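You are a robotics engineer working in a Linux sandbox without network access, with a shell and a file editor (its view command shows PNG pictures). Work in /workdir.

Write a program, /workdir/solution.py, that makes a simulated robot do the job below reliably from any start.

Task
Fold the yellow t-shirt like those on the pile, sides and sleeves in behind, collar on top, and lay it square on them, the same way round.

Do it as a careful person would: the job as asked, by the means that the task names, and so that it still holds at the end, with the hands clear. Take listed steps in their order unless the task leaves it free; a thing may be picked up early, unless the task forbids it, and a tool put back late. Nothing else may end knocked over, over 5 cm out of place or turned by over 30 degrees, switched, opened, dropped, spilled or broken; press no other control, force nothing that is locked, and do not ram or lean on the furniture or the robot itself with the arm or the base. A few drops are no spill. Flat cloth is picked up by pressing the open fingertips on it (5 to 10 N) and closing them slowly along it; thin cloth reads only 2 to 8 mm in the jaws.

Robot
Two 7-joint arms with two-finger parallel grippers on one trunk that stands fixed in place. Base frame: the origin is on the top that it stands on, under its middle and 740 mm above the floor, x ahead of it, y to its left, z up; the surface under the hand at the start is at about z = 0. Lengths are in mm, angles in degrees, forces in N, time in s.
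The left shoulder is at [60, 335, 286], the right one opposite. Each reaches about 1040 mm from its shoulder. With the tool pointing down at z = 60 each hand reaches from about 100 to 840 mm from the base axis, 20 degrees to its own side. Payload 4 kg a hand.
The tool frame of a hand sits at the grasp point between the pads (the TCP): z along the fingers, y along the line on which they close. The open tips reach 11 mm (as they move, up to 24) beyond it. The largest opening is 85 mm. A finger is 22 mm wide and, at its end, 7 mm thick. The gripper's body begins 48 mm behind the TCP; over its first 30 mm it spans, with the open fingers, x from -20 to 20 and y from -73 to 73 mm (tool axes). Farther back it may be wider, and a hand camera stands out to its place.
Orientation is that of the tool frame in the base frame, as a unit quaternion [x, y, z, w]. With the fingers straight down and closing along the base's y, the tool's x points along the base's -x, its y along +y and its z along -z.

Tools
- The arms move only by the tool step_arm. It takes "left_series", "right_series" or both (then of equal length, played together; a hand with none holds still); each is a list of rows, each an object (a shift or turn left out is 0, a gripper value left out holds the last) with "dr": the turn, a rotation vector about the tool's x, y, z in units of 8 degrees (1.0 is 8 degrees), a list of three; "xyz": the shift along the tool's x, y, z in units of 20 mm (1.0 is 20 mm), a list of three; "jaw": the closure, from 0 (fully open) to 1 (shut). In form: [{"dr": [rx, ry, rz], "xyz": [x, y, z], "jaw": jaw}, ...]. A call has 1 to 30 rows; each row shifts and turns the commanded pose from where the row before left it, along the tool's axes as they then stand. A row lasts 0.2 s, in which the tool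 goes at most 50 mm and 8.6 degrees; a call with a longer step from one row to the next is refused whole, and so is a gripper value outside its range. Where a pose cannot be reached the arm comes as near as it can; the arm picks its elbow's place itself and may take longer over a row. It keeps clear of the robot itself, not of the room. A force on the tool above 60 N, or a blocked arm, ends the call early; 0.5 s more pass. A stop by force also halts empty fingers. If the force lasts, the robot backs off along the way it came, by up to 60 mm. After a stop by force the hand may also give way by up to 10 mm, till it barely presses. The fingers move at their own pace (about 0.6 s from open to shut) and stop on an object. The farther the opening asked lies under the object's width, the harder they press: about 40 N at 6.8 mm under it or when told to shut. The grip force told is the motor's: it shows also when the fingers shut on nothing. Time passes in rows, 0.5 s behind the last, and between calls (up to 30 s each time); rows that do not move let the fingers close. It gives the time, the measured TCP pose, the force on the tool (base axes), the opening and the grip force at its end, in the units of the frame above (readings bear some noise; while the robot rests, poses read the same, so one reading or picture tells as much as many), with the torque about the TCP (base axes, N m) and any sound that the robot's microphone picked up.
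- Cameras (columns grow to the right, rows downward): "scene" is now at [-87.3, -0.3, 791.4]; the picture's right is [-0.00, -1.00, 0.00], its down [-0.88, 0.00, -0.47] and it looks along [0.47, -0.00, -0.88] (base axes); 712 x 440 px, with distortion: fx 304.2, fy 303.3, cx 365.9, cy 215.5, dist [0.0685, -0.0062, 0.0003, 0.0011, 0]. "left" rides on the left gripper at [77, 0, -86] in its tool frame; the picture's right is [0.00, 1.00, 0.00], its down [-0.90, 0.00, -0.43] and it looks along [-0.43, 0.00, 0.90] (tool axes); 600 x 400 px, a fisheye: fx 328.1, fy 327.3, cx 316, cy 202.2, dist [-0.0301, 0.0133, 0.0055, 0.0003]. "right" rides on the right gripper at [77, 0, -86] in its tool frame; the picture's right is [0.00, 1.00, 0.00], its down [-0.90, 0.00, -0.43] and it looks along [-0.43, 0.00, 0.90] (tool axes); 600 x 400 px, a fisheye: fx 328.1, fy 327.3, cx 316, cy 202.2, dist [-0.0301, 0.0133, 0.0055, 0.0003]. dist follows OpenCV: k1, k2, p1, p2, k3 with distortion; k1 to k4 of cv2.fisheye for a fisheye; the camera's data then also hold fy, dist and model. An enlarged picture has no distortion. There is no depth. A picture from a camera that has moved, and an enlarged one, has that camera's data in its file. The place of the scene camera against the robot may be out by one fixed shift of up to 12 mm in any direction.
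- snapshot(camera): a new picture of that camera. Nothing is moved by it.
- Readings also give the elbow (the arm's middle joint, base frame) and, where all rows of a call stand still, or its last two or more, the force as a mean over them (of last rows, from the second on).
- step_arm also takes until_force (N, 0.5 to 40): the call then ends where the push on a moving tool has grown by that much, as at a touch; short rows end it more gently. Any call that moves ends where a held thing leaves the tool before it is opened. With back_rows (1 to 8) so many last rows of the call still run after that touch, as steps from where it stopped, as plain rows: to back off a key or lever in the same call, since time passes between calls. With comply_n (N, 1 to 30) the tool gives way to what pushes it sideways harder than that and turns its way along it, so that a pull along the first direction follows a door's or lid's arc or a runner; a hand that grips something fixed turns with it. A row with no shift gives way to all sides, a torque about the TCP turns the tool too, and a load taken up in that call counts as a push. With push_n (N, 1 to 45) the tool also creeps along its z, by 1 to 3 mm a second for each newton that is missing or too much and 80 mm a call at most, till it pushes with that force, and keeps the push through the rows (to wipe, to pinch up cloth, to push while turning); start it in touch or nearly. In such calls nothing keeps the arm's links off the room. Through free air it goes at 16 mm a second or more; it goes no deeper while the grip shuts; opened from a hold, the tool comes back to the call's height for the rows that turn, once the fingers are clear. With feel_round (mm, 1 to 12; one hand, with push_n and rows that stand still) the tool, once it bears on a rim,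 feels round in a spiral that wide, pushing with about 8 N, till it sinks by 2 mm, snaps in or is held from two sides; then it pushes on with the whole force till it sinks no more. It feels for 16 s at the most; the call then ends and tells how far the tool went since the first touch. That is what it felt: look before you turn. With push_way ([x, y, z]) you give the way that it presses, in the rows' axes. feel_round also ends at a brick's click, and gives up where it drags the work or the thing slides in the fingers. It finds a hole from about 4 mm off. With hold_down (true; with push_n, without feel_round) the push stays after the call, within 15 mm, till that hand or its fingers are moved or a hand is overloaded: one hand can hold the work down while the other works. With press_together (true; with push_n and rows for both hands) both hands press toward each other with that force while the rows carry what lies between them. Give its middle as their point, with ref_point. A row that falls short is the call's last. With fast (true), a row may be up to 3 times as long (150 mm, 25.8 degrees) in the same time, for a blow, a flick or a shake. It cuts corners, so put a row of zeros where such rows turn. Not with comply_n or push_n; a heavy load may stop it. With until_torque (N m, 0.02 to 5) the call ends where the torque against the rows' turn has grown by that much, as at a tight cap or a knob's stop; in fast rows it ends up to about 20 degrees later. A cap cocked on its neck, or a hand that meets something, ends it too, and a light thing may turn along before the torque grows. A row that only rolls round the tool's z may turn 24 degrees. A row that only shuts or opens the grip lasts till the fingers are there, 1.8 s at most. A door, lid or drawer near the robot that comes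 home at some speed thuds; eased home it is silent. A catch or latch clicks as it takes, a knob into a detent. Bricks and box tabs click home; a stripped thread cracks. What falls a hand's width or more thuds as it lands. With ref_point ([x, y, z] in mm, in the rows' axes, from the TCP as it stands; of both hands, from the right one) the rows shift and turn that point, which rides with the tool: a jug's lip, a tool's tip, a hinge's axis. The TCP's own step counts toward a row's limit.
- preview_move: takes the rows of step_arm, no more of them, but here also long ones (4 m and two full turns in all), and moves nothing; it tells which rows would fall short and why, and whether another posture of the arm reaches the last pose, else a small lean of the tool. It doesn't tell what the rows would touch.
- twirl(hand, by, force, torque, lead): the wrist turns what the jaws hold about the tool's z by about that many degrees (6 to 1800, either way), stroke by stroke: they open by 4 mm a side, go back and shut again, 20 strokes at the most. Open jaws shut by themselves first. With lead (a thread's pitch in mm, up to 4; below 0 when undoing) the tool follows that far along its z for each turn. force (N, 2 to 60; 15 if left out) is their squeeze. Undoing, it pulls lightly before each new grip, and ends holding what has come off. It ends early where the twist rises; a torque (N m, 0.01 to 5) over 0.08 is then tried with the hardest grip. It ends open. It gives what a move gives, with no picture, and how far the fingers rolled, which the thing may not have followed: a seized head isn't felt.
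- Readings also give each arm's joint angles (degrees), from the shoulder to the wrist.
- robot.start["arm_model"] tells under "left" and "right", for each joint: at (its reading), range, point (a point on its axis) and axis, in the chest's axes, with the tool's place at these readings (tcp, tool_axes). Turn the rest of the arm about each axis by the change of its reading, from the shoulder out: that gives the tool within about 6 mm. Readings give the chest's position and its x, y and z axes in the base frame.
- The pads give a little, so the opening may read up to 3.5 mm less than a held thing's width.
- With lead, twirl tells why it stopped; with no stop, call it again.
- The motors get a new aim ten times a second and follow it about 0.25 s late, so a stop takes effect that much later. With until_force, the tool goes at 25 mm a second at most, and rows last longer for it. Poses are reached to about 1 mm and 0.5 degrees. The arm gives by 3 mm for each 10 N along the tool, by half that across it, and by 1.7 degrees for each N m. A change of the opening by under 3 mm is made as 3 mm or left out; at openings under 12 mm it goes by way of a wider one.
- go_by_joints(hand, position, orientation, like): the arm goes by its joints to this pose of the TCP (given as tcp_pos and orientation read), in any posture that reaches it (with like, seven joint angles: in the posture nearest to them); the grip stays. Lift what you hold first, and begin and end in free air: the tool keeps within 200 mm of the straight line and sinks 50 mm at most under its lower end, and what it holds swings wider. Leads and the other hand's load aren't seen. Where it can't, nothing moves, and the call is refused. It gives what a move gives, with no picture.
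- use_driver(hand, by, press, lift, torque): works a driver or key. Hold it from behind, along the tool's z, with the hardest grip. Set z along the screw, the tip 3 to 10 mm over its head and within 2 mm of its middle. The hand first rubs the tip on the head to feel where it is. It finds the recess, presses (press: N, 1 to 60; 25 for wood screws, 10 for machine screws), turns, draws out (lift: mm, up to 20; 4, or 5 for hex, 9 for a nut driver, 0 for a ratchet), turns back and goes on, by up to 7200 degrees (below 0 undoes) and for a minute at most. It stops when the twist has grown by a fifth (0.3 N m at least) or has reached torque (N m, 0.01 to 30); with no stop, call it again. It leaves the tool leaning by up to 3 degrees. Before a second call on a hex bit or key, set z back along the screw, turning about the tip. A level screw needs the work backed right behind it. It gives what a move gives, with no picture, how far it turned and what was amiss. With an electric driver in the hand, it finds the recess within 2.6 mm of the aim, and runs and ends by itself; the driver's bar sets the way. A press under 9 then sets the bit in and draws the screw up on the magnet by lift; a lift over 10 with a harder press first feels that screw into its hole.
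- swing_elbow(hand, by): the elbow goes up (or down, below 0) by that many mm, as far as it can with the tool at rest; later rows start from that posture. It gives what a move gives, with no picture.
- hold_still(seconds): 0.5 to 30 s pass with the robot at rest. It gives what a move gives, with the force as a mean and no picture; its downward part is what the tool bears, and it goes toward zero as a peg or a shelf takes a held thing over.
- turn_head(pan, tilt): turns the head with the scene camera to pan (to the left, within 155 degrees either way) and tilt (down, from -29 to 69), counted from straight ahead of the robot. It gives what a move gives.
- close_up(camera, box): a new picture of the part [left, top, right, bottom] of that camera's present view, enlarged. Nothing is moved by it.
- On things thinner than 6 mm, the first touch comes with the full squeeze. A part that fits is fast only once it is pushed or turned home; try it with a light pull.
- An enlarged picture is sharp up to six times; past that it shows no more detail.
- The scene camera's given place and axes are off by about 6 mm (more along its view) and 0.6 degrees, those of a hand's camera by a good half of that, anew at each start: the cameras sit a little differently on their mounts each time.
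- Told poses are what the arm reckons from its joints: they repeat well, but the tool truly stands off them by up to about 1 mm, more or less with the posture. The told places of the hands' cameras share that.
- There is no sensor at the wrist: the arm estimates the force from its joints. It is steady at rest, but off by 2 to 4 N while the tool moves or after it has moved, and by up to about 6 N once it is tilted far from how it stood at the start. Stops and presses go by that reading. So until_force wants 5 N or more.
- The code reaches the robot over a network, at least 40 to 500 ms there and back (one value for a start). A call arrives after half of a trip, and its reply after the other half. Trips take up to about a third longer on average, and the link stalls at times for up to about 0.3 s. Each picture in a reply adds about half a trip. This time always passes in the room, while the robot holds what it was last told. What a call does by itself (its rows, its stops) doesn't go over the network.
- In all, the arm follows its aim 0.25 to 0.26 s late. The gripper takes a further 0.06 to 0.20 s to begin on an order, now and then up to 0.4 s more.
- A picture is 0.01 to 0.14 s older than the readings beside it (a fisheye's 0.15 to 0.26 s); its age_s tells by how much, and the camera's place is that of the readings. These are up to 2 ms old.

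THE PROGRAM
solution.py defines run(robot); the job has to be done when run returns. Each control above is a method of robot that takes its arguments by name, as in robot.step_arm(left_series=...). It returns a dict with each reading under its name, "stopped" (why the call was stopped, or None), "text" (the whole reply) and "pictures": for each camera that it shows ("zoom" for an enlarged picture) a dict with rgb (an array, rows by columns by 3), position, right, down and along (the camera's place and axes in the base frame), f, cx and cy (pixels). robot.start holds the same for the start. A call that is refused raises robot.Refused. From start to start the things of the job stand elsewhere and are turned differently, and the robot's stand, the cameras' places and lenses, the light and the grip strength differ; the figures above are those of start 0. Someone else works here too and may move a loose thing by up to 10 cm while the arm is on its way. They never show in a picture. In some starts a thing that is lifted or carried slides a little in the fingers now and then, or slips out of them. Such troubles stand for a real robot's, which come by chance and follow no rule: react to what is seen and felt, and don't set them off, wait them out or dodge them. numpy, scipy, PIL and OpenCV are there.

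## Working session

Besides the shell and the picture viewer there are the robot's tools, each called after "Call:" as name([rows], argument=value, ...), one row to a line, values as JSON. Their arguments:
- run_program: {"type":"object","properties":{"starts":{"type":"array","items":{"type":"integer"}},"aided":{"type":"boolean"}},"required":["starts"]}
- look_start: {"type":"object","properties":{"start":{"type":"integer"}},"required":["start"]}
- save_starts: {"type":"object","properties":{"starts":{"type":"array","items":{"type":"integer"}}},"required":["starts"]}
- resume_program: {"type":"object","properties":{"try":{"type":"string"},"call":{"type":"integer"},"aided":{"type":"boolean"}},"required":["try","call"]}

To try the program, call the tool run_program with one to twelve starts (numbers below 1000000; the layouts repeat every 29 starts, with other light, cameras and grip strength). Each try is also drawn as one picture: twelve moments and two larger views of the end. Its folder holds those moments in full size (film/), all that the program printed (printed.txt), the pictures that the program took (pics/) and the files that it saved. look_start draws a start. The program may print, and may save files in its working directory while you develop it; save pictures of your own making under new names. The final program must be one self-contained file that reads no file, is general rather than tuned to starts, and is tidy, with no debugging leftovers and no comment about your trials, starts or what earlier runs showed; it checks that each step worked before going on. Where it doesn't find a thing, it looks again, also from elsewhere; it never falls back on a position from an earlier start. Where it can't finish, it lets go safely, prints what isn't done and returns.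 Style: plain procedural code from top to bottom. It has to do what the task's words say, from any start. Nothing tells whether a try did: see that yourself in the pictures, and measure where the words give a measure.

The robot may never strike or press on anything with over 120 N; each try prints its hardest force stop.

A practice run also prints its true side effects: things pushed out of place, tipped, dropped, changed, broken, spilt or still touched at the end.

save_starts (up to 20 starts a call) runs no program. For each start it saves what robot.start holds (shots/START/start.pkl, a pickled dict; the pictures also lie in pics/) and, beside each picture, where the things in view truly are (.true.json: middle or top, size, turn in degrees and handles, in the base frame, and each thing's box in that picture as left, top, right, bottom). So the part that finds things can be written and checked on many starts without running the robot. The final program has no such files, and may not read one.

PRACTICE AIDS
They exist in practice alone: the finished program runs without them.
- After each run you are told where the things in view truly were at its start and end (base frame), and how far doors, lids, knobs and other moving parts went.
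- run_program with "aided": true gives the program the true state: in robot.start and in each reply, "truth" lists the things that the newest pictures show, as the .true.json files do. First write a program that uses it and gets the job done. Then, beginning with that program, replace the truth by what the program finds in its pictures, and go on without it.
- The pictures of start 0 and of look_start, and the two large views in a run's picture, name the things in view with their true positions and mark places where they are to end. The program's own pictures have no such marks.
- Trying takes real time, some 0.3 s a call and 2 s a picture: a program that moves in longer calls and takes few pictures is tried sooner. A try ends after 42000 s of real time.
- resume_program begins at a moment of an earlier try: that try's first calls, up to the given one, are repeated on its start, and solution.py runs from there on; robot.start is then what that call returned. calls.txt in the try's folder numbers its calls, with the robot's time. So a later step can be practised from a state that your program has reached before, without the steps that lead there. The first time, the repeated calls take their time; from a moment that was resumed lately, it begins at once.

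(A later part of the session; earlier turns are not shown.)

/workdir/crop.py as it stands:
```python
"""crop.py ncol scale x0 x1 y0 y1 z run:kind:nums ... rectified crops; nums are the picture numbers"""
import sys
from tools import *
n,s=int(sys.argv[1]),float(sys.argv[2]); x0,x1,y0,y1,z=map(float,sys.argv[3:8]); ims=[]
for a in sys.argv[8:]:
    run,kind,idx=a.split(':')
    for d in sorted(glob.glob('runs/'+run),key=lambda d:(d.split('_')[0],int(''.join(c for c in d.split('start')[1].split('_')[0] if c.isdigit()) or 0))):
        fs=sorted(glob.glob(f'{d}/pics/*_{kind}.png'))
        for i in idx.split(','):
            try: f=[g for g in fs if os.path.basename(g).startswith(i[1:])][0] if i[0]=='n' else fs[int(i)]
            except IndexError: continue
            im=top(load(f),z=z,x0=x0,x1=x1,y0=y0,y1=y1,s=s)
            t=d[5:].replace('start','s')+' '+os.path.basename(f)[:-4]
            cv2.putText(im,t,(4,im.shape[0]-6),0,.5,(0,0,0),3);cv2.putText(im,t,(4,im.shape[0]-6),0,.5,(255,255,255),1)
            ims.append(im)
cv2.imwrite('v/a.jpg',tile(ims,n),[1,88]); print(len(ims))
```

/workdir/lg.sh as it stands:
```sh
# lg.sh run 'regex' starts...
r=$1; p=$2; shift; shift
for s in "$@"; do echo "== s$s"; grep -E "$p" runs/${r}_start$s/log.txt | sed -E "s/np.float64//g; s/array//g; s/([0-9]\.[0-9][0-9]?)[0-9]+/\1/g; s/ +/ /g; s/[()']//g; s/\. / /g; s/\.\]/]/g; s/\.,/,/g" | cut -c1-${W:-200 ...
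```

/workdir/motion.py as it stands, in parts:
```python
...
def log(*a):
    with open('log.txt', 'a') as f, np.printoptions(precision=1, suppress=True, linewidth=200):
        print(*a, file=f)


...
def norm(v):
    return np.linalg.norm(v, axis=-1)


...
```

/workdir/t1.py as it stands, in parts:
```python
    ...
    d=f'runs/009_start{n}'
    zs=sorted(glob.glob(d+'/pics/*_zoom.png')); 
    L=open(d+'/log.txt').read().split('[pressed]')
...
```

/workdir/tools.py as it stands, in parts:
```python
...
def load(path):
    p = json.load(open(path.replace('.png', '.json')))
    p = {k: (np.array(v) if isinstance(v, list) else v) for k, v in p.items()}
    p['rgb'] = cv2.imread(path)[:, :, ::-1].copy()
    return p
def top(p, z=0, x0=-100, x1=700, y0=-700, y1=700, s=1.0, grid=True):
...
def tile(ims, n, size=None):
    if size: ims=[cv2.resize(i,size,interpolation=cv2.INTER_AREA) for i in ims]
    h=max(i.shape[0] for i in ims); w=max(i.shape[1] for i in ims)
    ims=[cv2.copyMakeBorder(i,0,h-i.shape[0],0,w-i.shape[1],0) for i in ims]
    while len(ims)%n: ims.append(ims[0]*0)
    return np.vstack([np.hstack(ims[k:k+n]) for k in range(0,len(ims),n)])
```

```bash
cd /workdir; python mont.py 7 300 011_start9:zoomT:all; W=150 sh lg.sh 011 "chosen|flat\?|TROUBLE" 9
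```

```text
25
== s9
chosen ends {left: [152.6, 207.9, 25 , -61.5, -11.9, 22 ], right: [221 , -19.3, 25 , 101 , -1 , 4.9]} {left: -89.99, right: 89.99}
chosen side {left: [ 426.4, 184.6, 25 , -115.2, -0 , -0 ], right: [144.5, 155 , 25 , -38.7, -7.8, 6.3]} {left: -90.0, right: 89.99}
chosen hem {left: [ 455.5, 199.3, 25 , -142.2, -0 , -0 ], right: [166.1, 185.1, 25 , -45.6, -3.5, 3.6]} {left: -90.0, right: 90.00}
chosen ends {left: [ 382.9, 254.6, 25 , -116.2, -0 , -0 ], right: [ 134.3, -114 , 25 , 54.3, -5.8, -8.1]} {left: -90.00, right: 90.00}
chosen ends {left: [140.2, 291.2, 25 , -29.4, -30.5, 17.2], right: [ 134.1, -182.9, 25 , 55.2, -11.4, -16.4]} {left: -59.99, right: 90.0}
TROUBLE a hand fell short of its aim
chosen ends {left: [187.6, 53.6, 25 , -12.1, 0 , -0 ], right: [502.5, -11.1, 25 , 95.4, -0 , 0 ]} {left: -90.0, right: 90.0}
chosen ends {left: [143.4, 198.3, 25 , -66.5, -10 , 22.9], right: [ 154.6, -164.4, 25 , 102.1, 4.2, -19.6]} {left: -90.00, right: 90.0}
chosen ends {left: [136.1, 209.5, 25 , -75.3, -6.4, 24.2], right: [ 138.8, -169 , 25 , 90.7, 0.2, -20 ]} {left: -89.99, right: 90.00}
chosen ends {left: [131.6, 213.4, 25 , -77 , -5.6, 24.4], right: [ 142.6, -170.1, 25 , 95.1, 1.8, -19.9]} {left: -90.00, right: 89.99}
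chosen ends {left: [114.8, 191.8, 25 , -72.4, -7.6, 23.8], right: [ 144.6, -180.2, 25 , 98.8, 3.1, -19.8]} {left: -90.0, right: 90.0}
chosen ends {left: [137.4, 232.9, 25 , -70.4, -10.1, 28.3], right: [ 134.4, -150.7, 25 , 96.9, 1.8, -14.9]} {left: -90.0, right: 80.0}
chosen ends {left: [130.8, 210.1, 25 , -83.6, -2.8, 24.8], right: [ 140.7, -169.1, 25 , 94.7, 1.7, -19.9]} {left: -90.0, right: 90.00}
TROUBLE the shirt does not come to lie flat
chosen ends {left: [120.7, 197.7, 25 , -73 , -7.3, 23.9], right: [ 142.3, -177.1, 25 , 85.2, -1.7, -19.9]} {left: -90.0, right: 90.0}
chosen ends {left: [129.6, 210.4, 25 , -77 , -5.6, 24.4], right: [ 143.9, -172.1, 25 , 83.1, -2.4, -19.9]} {left: -90.0, right: 90.00}
chosen ends {left: [146.9, 235 , 25 , -90.3, 0.2, 30 ], right: [ 133.7, -151 , 25 , 87.6, -0.6, -15 ]} {left: -90.00, right: 90.0}
chosen ends {left: [126.8, 217.3, 25 , -79.8, -5.3, 29.5], right: [ 144.3, -175.1, 25 , 96.2, 2.2, -19.9]} {left: -90.00, right: 89.99}
chosen ends {left: [144.2, 252 , 25 , -85.6, -2.7, 34.9], right: [ 131.6, -156.4, 25 , 92.3, 0.6, -15 ]} {left: -90.00, right: 80.00}
chosen hem {left: [ 448, 183, 25, -140, -0, -0], right: [ 444.5, -118.7, 25 , 132.9, -0 , 0 ]} {left: -90.0, right: 90.0}
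 flat? {origin: [95.9, 34.8], axis: [1, 0], width: 308.15, length: 425.47} 0.97 sleeves 198.0 -203.0 259.68
```

View /workdir/v/a.jpg

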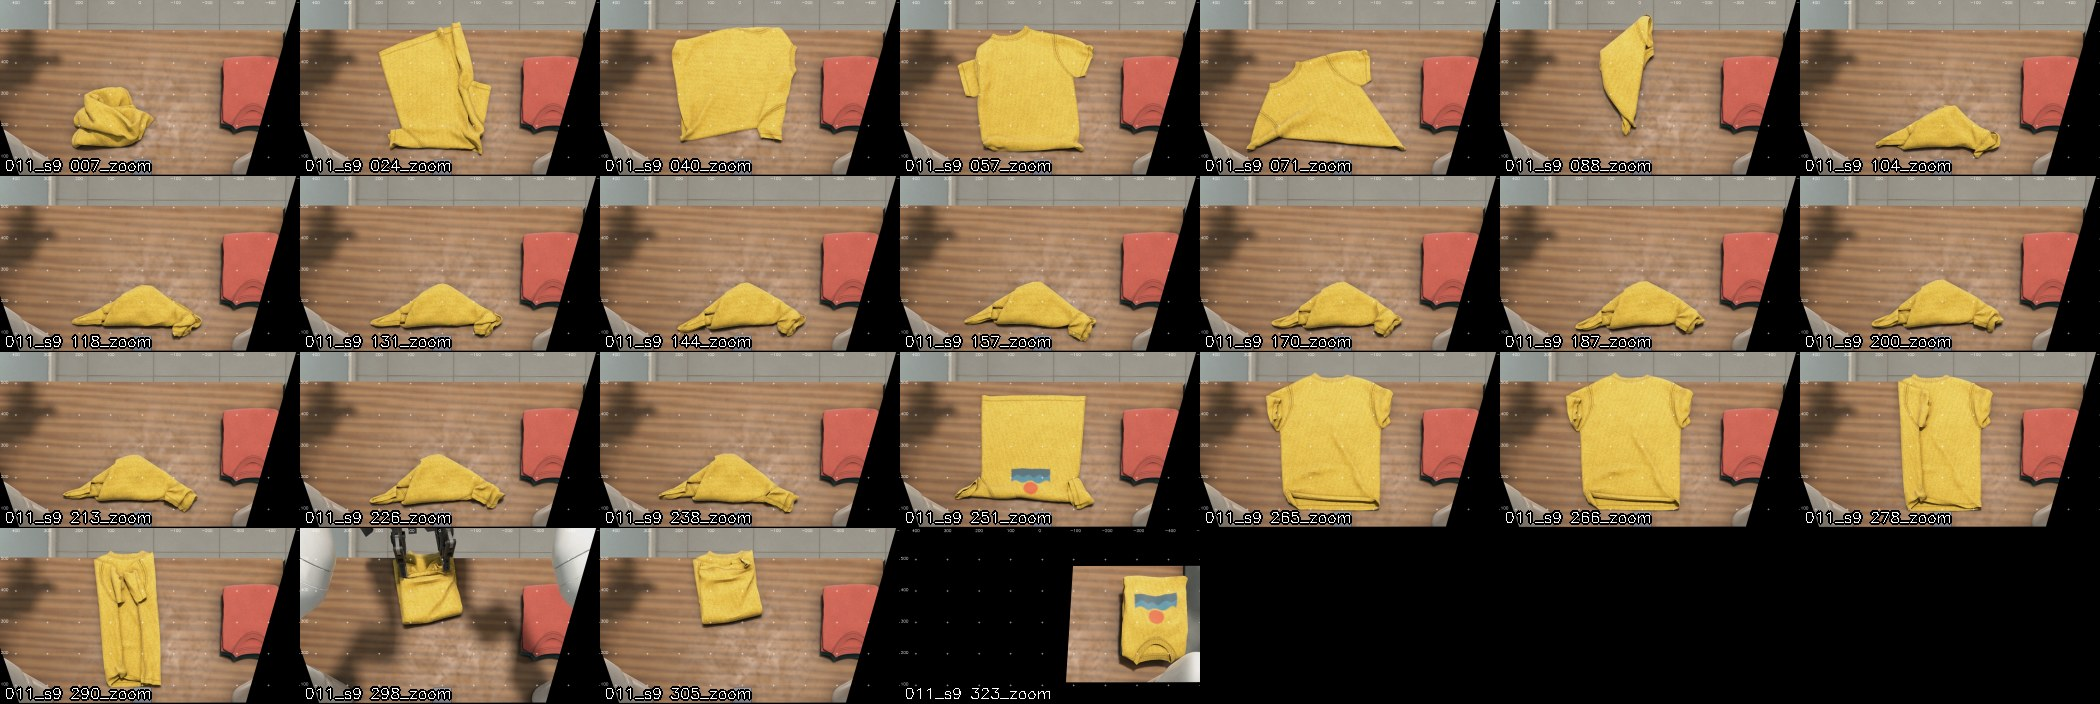

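```bash
cd /workdir; cat runs/011_start3/calls.txt | tail -8 | cut -c1-300; cat runs/011_start12/calls.txt | tail -10 | cut -c1-300; python crop.py 6 0.95 90 600 -120 220 6 '011_start[0-2]:zoom:-4' '011_start[4579]:zoom:-4' '011_start1[58]:zoom:-4' 011_start22:zoom:-4; cp v/a.jpg v/b.jpg;  python crop.py 5 1.1 270 600 -120 220 12 '011_start[0-2]:zoom:-2' '011_start[4579]:zoom:-2' '011_start1[58]:zoom:-2' 011_start22:zoom:-2; python - <<'E'
import cv2,numpy as np
a,b=cv2.imread('v/b.jpg'),cv2.imread('v/a.jpg'); w=max(a.shape[1],b.shape[1])
cv2.imwrite('v/a.jpg',np.vstack([cv2.copyMakeBorder(i,0,0,0,w-i.shape[1],0) for i in (a,b)]),[1,88])
E
```

```text
62 161.3 s step_arm
63 164.9 s step_arm
64 165.2 s snapshot
65 167.1 s step_arm
66 167.5 s snapshot
67 169.4 s step_arm
68 173.8 s go_by_joints
69 177.3 s go_by_joints
61 147.2 s step_arm
62 149.9 s step_arm
63 152.7 s step_arm
64 152.8 s snapshot
65 158.0 s step_arm
66 158.1 s snapshot
67 159.8 s step_arm
68 163.9 s go_by_joints
69 167.5 s step_arm
70 170.2 s swing_elbow
10
10
```

View /workdir/v/a.jpg

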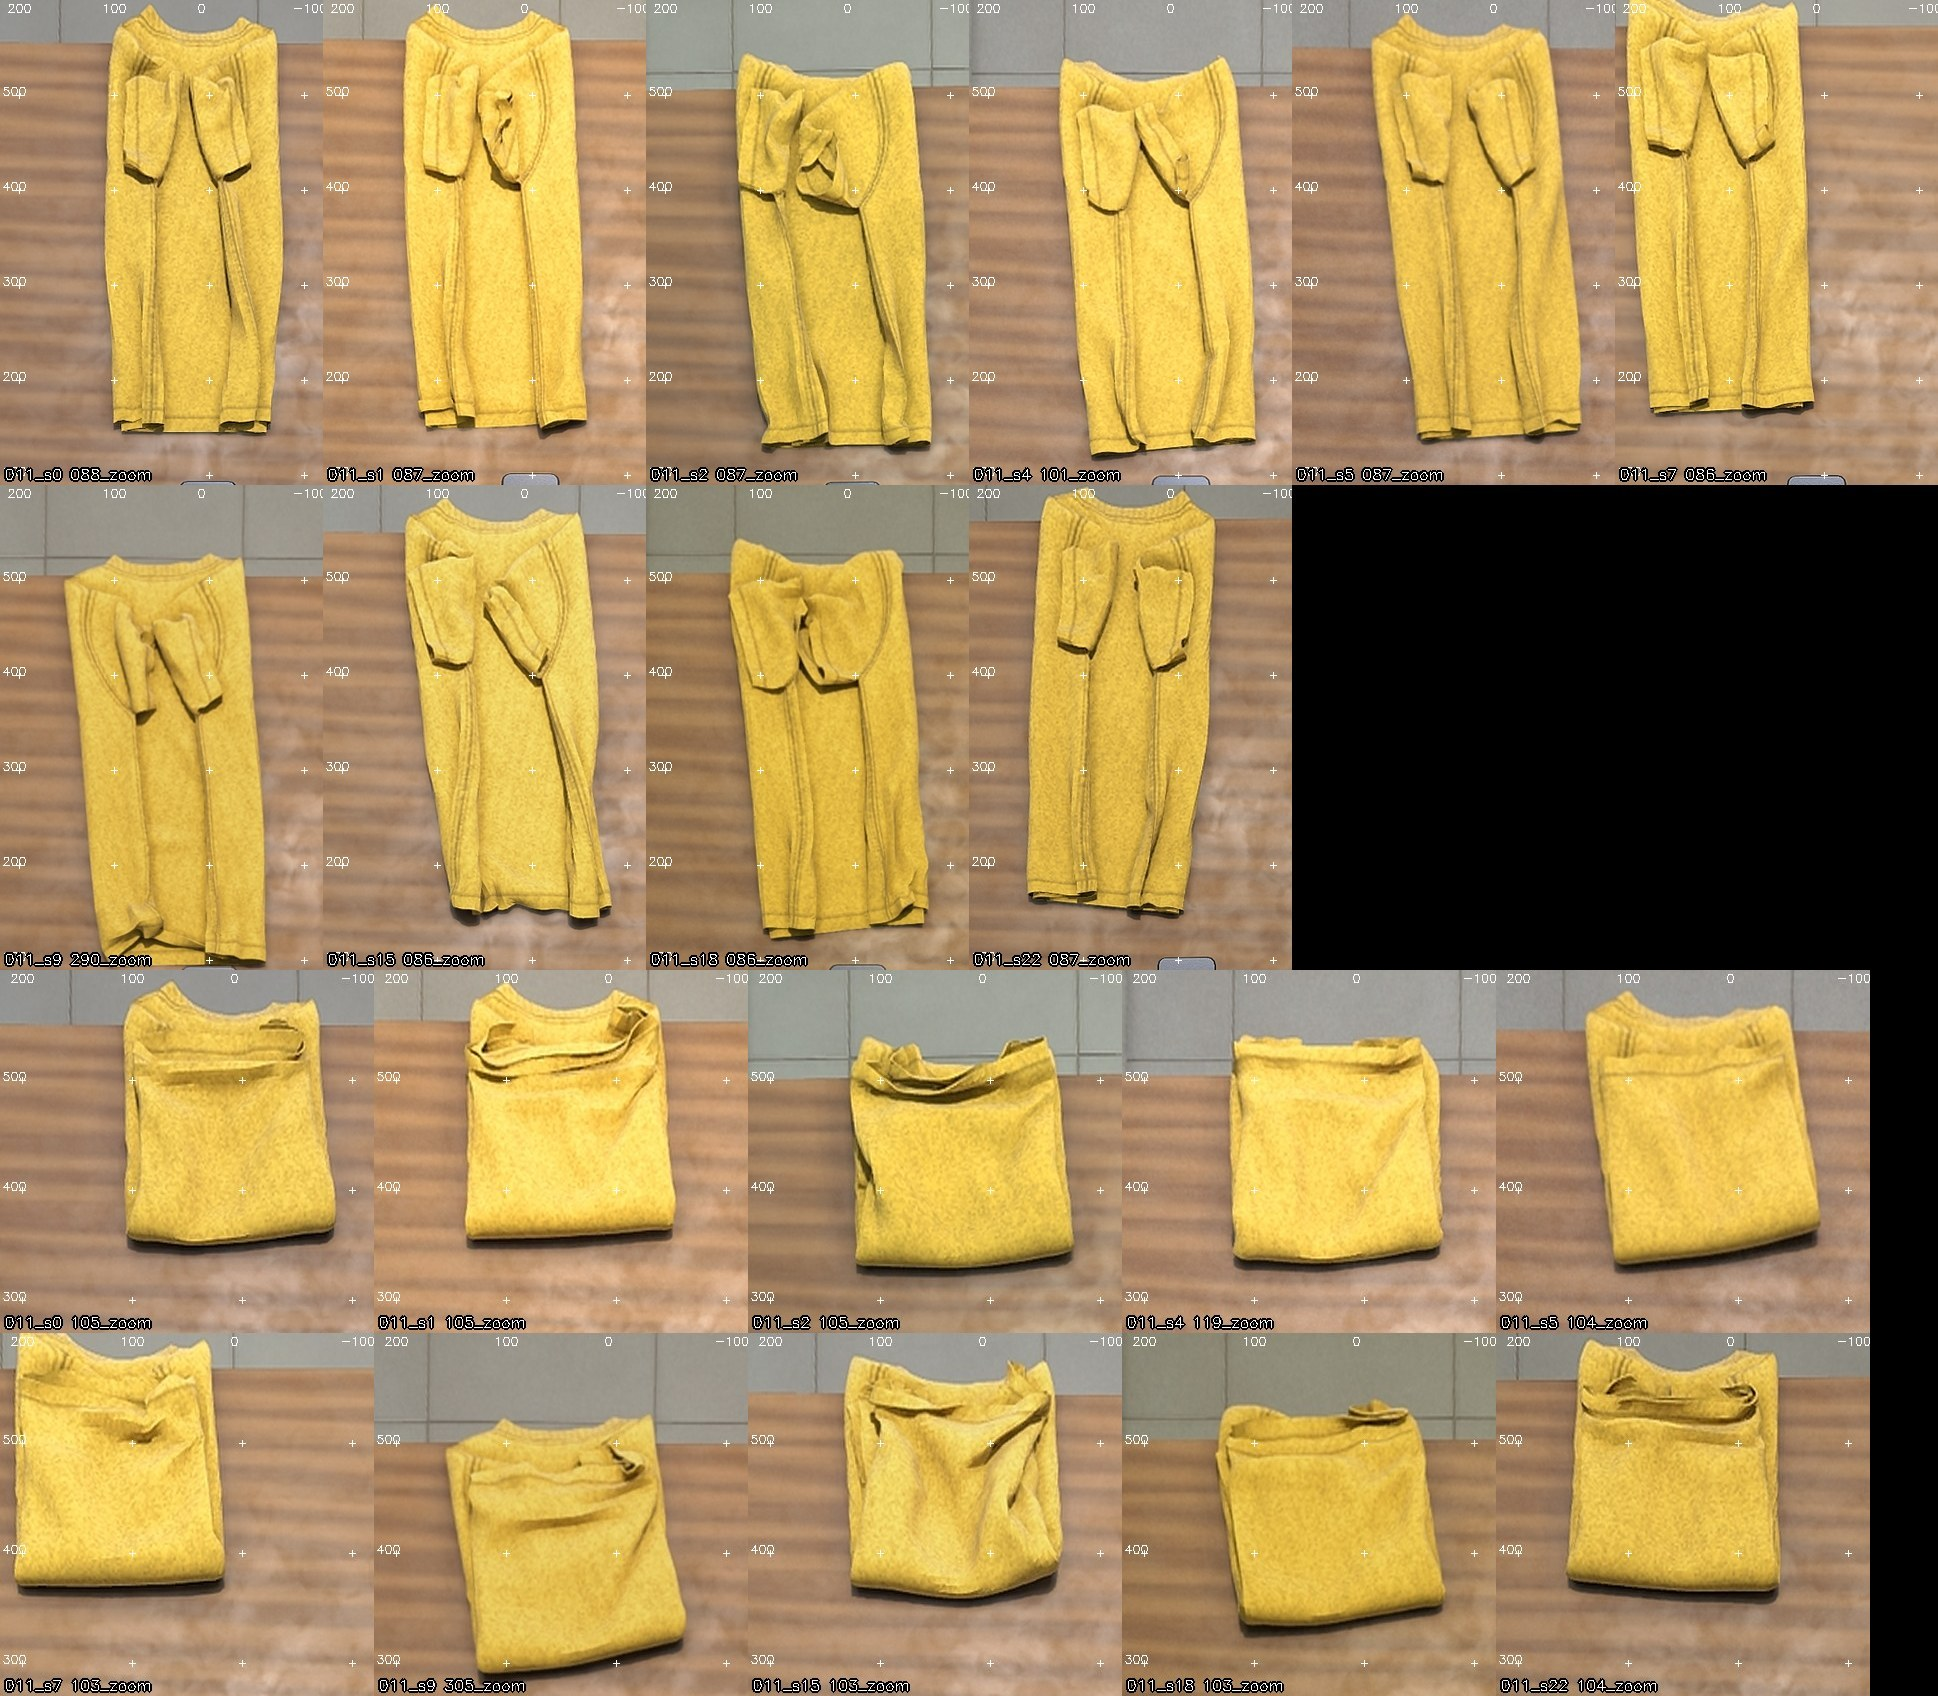

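```bash
cd /workdir; grep -h -m1 "T yellow" runs/011_start0/log.txt | cut -c1-100; python - <<'E'
import json
for t in json.load(open('shots/0/pics/000_scene.true.json'))['things']: print(t)
E
cat > fin.py <<'E'
"""fin.py run [starts]: final views against the pile's true outline"""
import sys,re,ast
from tools import *
run=sys.argv[1]; ims=[]
ds=sorted(glob.glob(f'runs/{run}_start*'),key=lambda d:int(d.split('start')[1]))
for d in ds:
    T=[l for l in open(d+'/log.txt') if l.startswith('     T')]
    red=ast.literal_eval([l for l in T if 'red' in l][-1][20:]); y=ast.literal_eval([l for l in T if 'yellow' in l][-1][20:])
    c=np.array(red['centre'][:2])
    if np.linalg.norm(y['centre'][:2]-c)>80: continue
    C=np.array(y['corners'])[:,:2]-c
    C=C[np.argsort(np.arctan2(C[:,1],C[:,0]))]
    fin=[l for l in open(d+'/log.txt') if l.startswith(('final','bundle','bend','flat'))]
    print(d[5:],'corners',C.astype(int).tolist(),'neck',(y['neck'][:2]-c).astype(int),'top',y['top_z'],'|',fin[-1].strip()[:60])
    p=load(sorted(glob.glob(d+'/pics/*_right.png'))[-1]); s=1.1
    im=top(p,z=58,x0=c[0]-160,x1=c[0]+165,y0=c[1]-140,y1=c[1]+140,s=s,grid=False)
    for m,col in ((0,(255,0,0)),(25,(0,0,255))):
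        cv2.rectangle(im,(int((140-94.5-m)*s),int((165-114.5-m)*s)),(int((140+94.5+m)*s),int((165+114.5+m)*s)),col,1)
    cv2.putText(im,d[5:],(4,14),0,.5,(255,255,255),1)
    z=cv2.imread(sorted(glob.glob(d+'/pics/*_zoom.png'))[-1]); z=cv2.resize(z,(int(z.shape[1]*im.shape[0]/z.shape[0]),im.shape[0]),interpolation=cv2.INTER_AREA)
    w=z.shape[1]; ims.append(np.hstack([im,z[:,max(0,w//2-175):w//2+175]]))
cv2.imwrite('v/a.jpg',tile(ims,3),[1,88])
E
python fin.py 011
```

```text
     T yellow t-shi {'centre': [316.0, -20.0, 26.0], 'corners': [[425.0, -63.0, 5.0], [384.0, 54.0, 
{'name': 'yellow t-shirt', 'centre': [316.0, -20.0, 26.0], 'corners': [[425.0, -63.0, 5.0], [384.0, 54.0, 31.0], [223.0, 77.0, 7.0], [275.0, -127.0, 8.0]], 'top_z': 73.0, 'own_corners': [[299.0, -13.0, 1.0], [329.0, -72.0, 1.0], [348.0, -110.0, 5.0], [255.0, 57.0, 1.0]], 'lies_open': 0.24, 'neck': [309.0, -135.0, 1.0], 'box': [333, 185, 419, 251]}
{'name': 'folded red t-shirt', 'centre': [345.0, -381.0, 31.0], 'size': [189.0, 229.0, 21.0], 'yaw': 91.0, 'tilt': 0, 'foot_top_z': [21.0, 42.0], 'box': [463, 174, 543, 244]}
{'name': 'folded teal t-shirt', 'centre': [335.0, -385.0, 10.0], 'size': [189.0, 229.0, 21.0], 'yaw': 89.0, 'tilt': 0, 'foot_top_z': [-2.0, 22.0], 'box': [465, 191, 540, 248]}
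011_start0 corners [[-86, -104], [110, -82], [110, 97], [-114, 65]] neck [-108  -21] top 79.0 | final [-90.1 -18.8] [104.9 239.2]
011_start1 corners [[-105, -89], [105, -79], [99, 100], [-120, 76]] neck [-120   -1] top 81.0 | final [-94.6 -10.5] [ 93.6 244.2]
011_start2 corners [[-83, -106], [122, -87], [109, 97], [-100, 77]] neck [-99  -7] top 82.0 | final [-91.4 -32.8] [113.1 231.1]
011_start4 corners [[-91, -96], [117, -79], [110, 96], [-112, 70]] neck [-107    2] top 78.0 | final [-91.9 -20. ] [108.6 231.9]
011_start5 corners [[-101, -107], [114, -84], [100, 93], [-126, 56]] neck [-119  -31] top 80.0 | final [-84.2 -18.2] [108.8 251.4]
011_start7 corners [[-112, -98], [110, -93], [101, 87], [-121, 74]] neck [-122  -10] top 79.0 | final [-82.5 -20.8] [109.4 255.6]
011_start9 corners [[-109, -96], [112, -81], [111, 95], [-110, 91]] neck [-120   -7] top 77.0 | final [-100.   -15.9] [ 98.5 247.2]
011_start15 corners [[-93, -109], [116, -78], [103, 94], [-119, 64]] neck [-115  -23] top 83.0 | final [-84.9 -28.6] [103.8 244.8]
011_start18 corners [[-108, -89], [111, -85], [112, 89], [-123, 74]] neck [-120    8] top 77.0 | final [-90.4 -19.6] [101.3 245.1]
011_start22 corners [[-105, -95], [116, -88], [112, 92], [-122, 82]] neck [-121   -8] top 75.0 | final [-100.2  -22.9] [100.3 250.9]
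```

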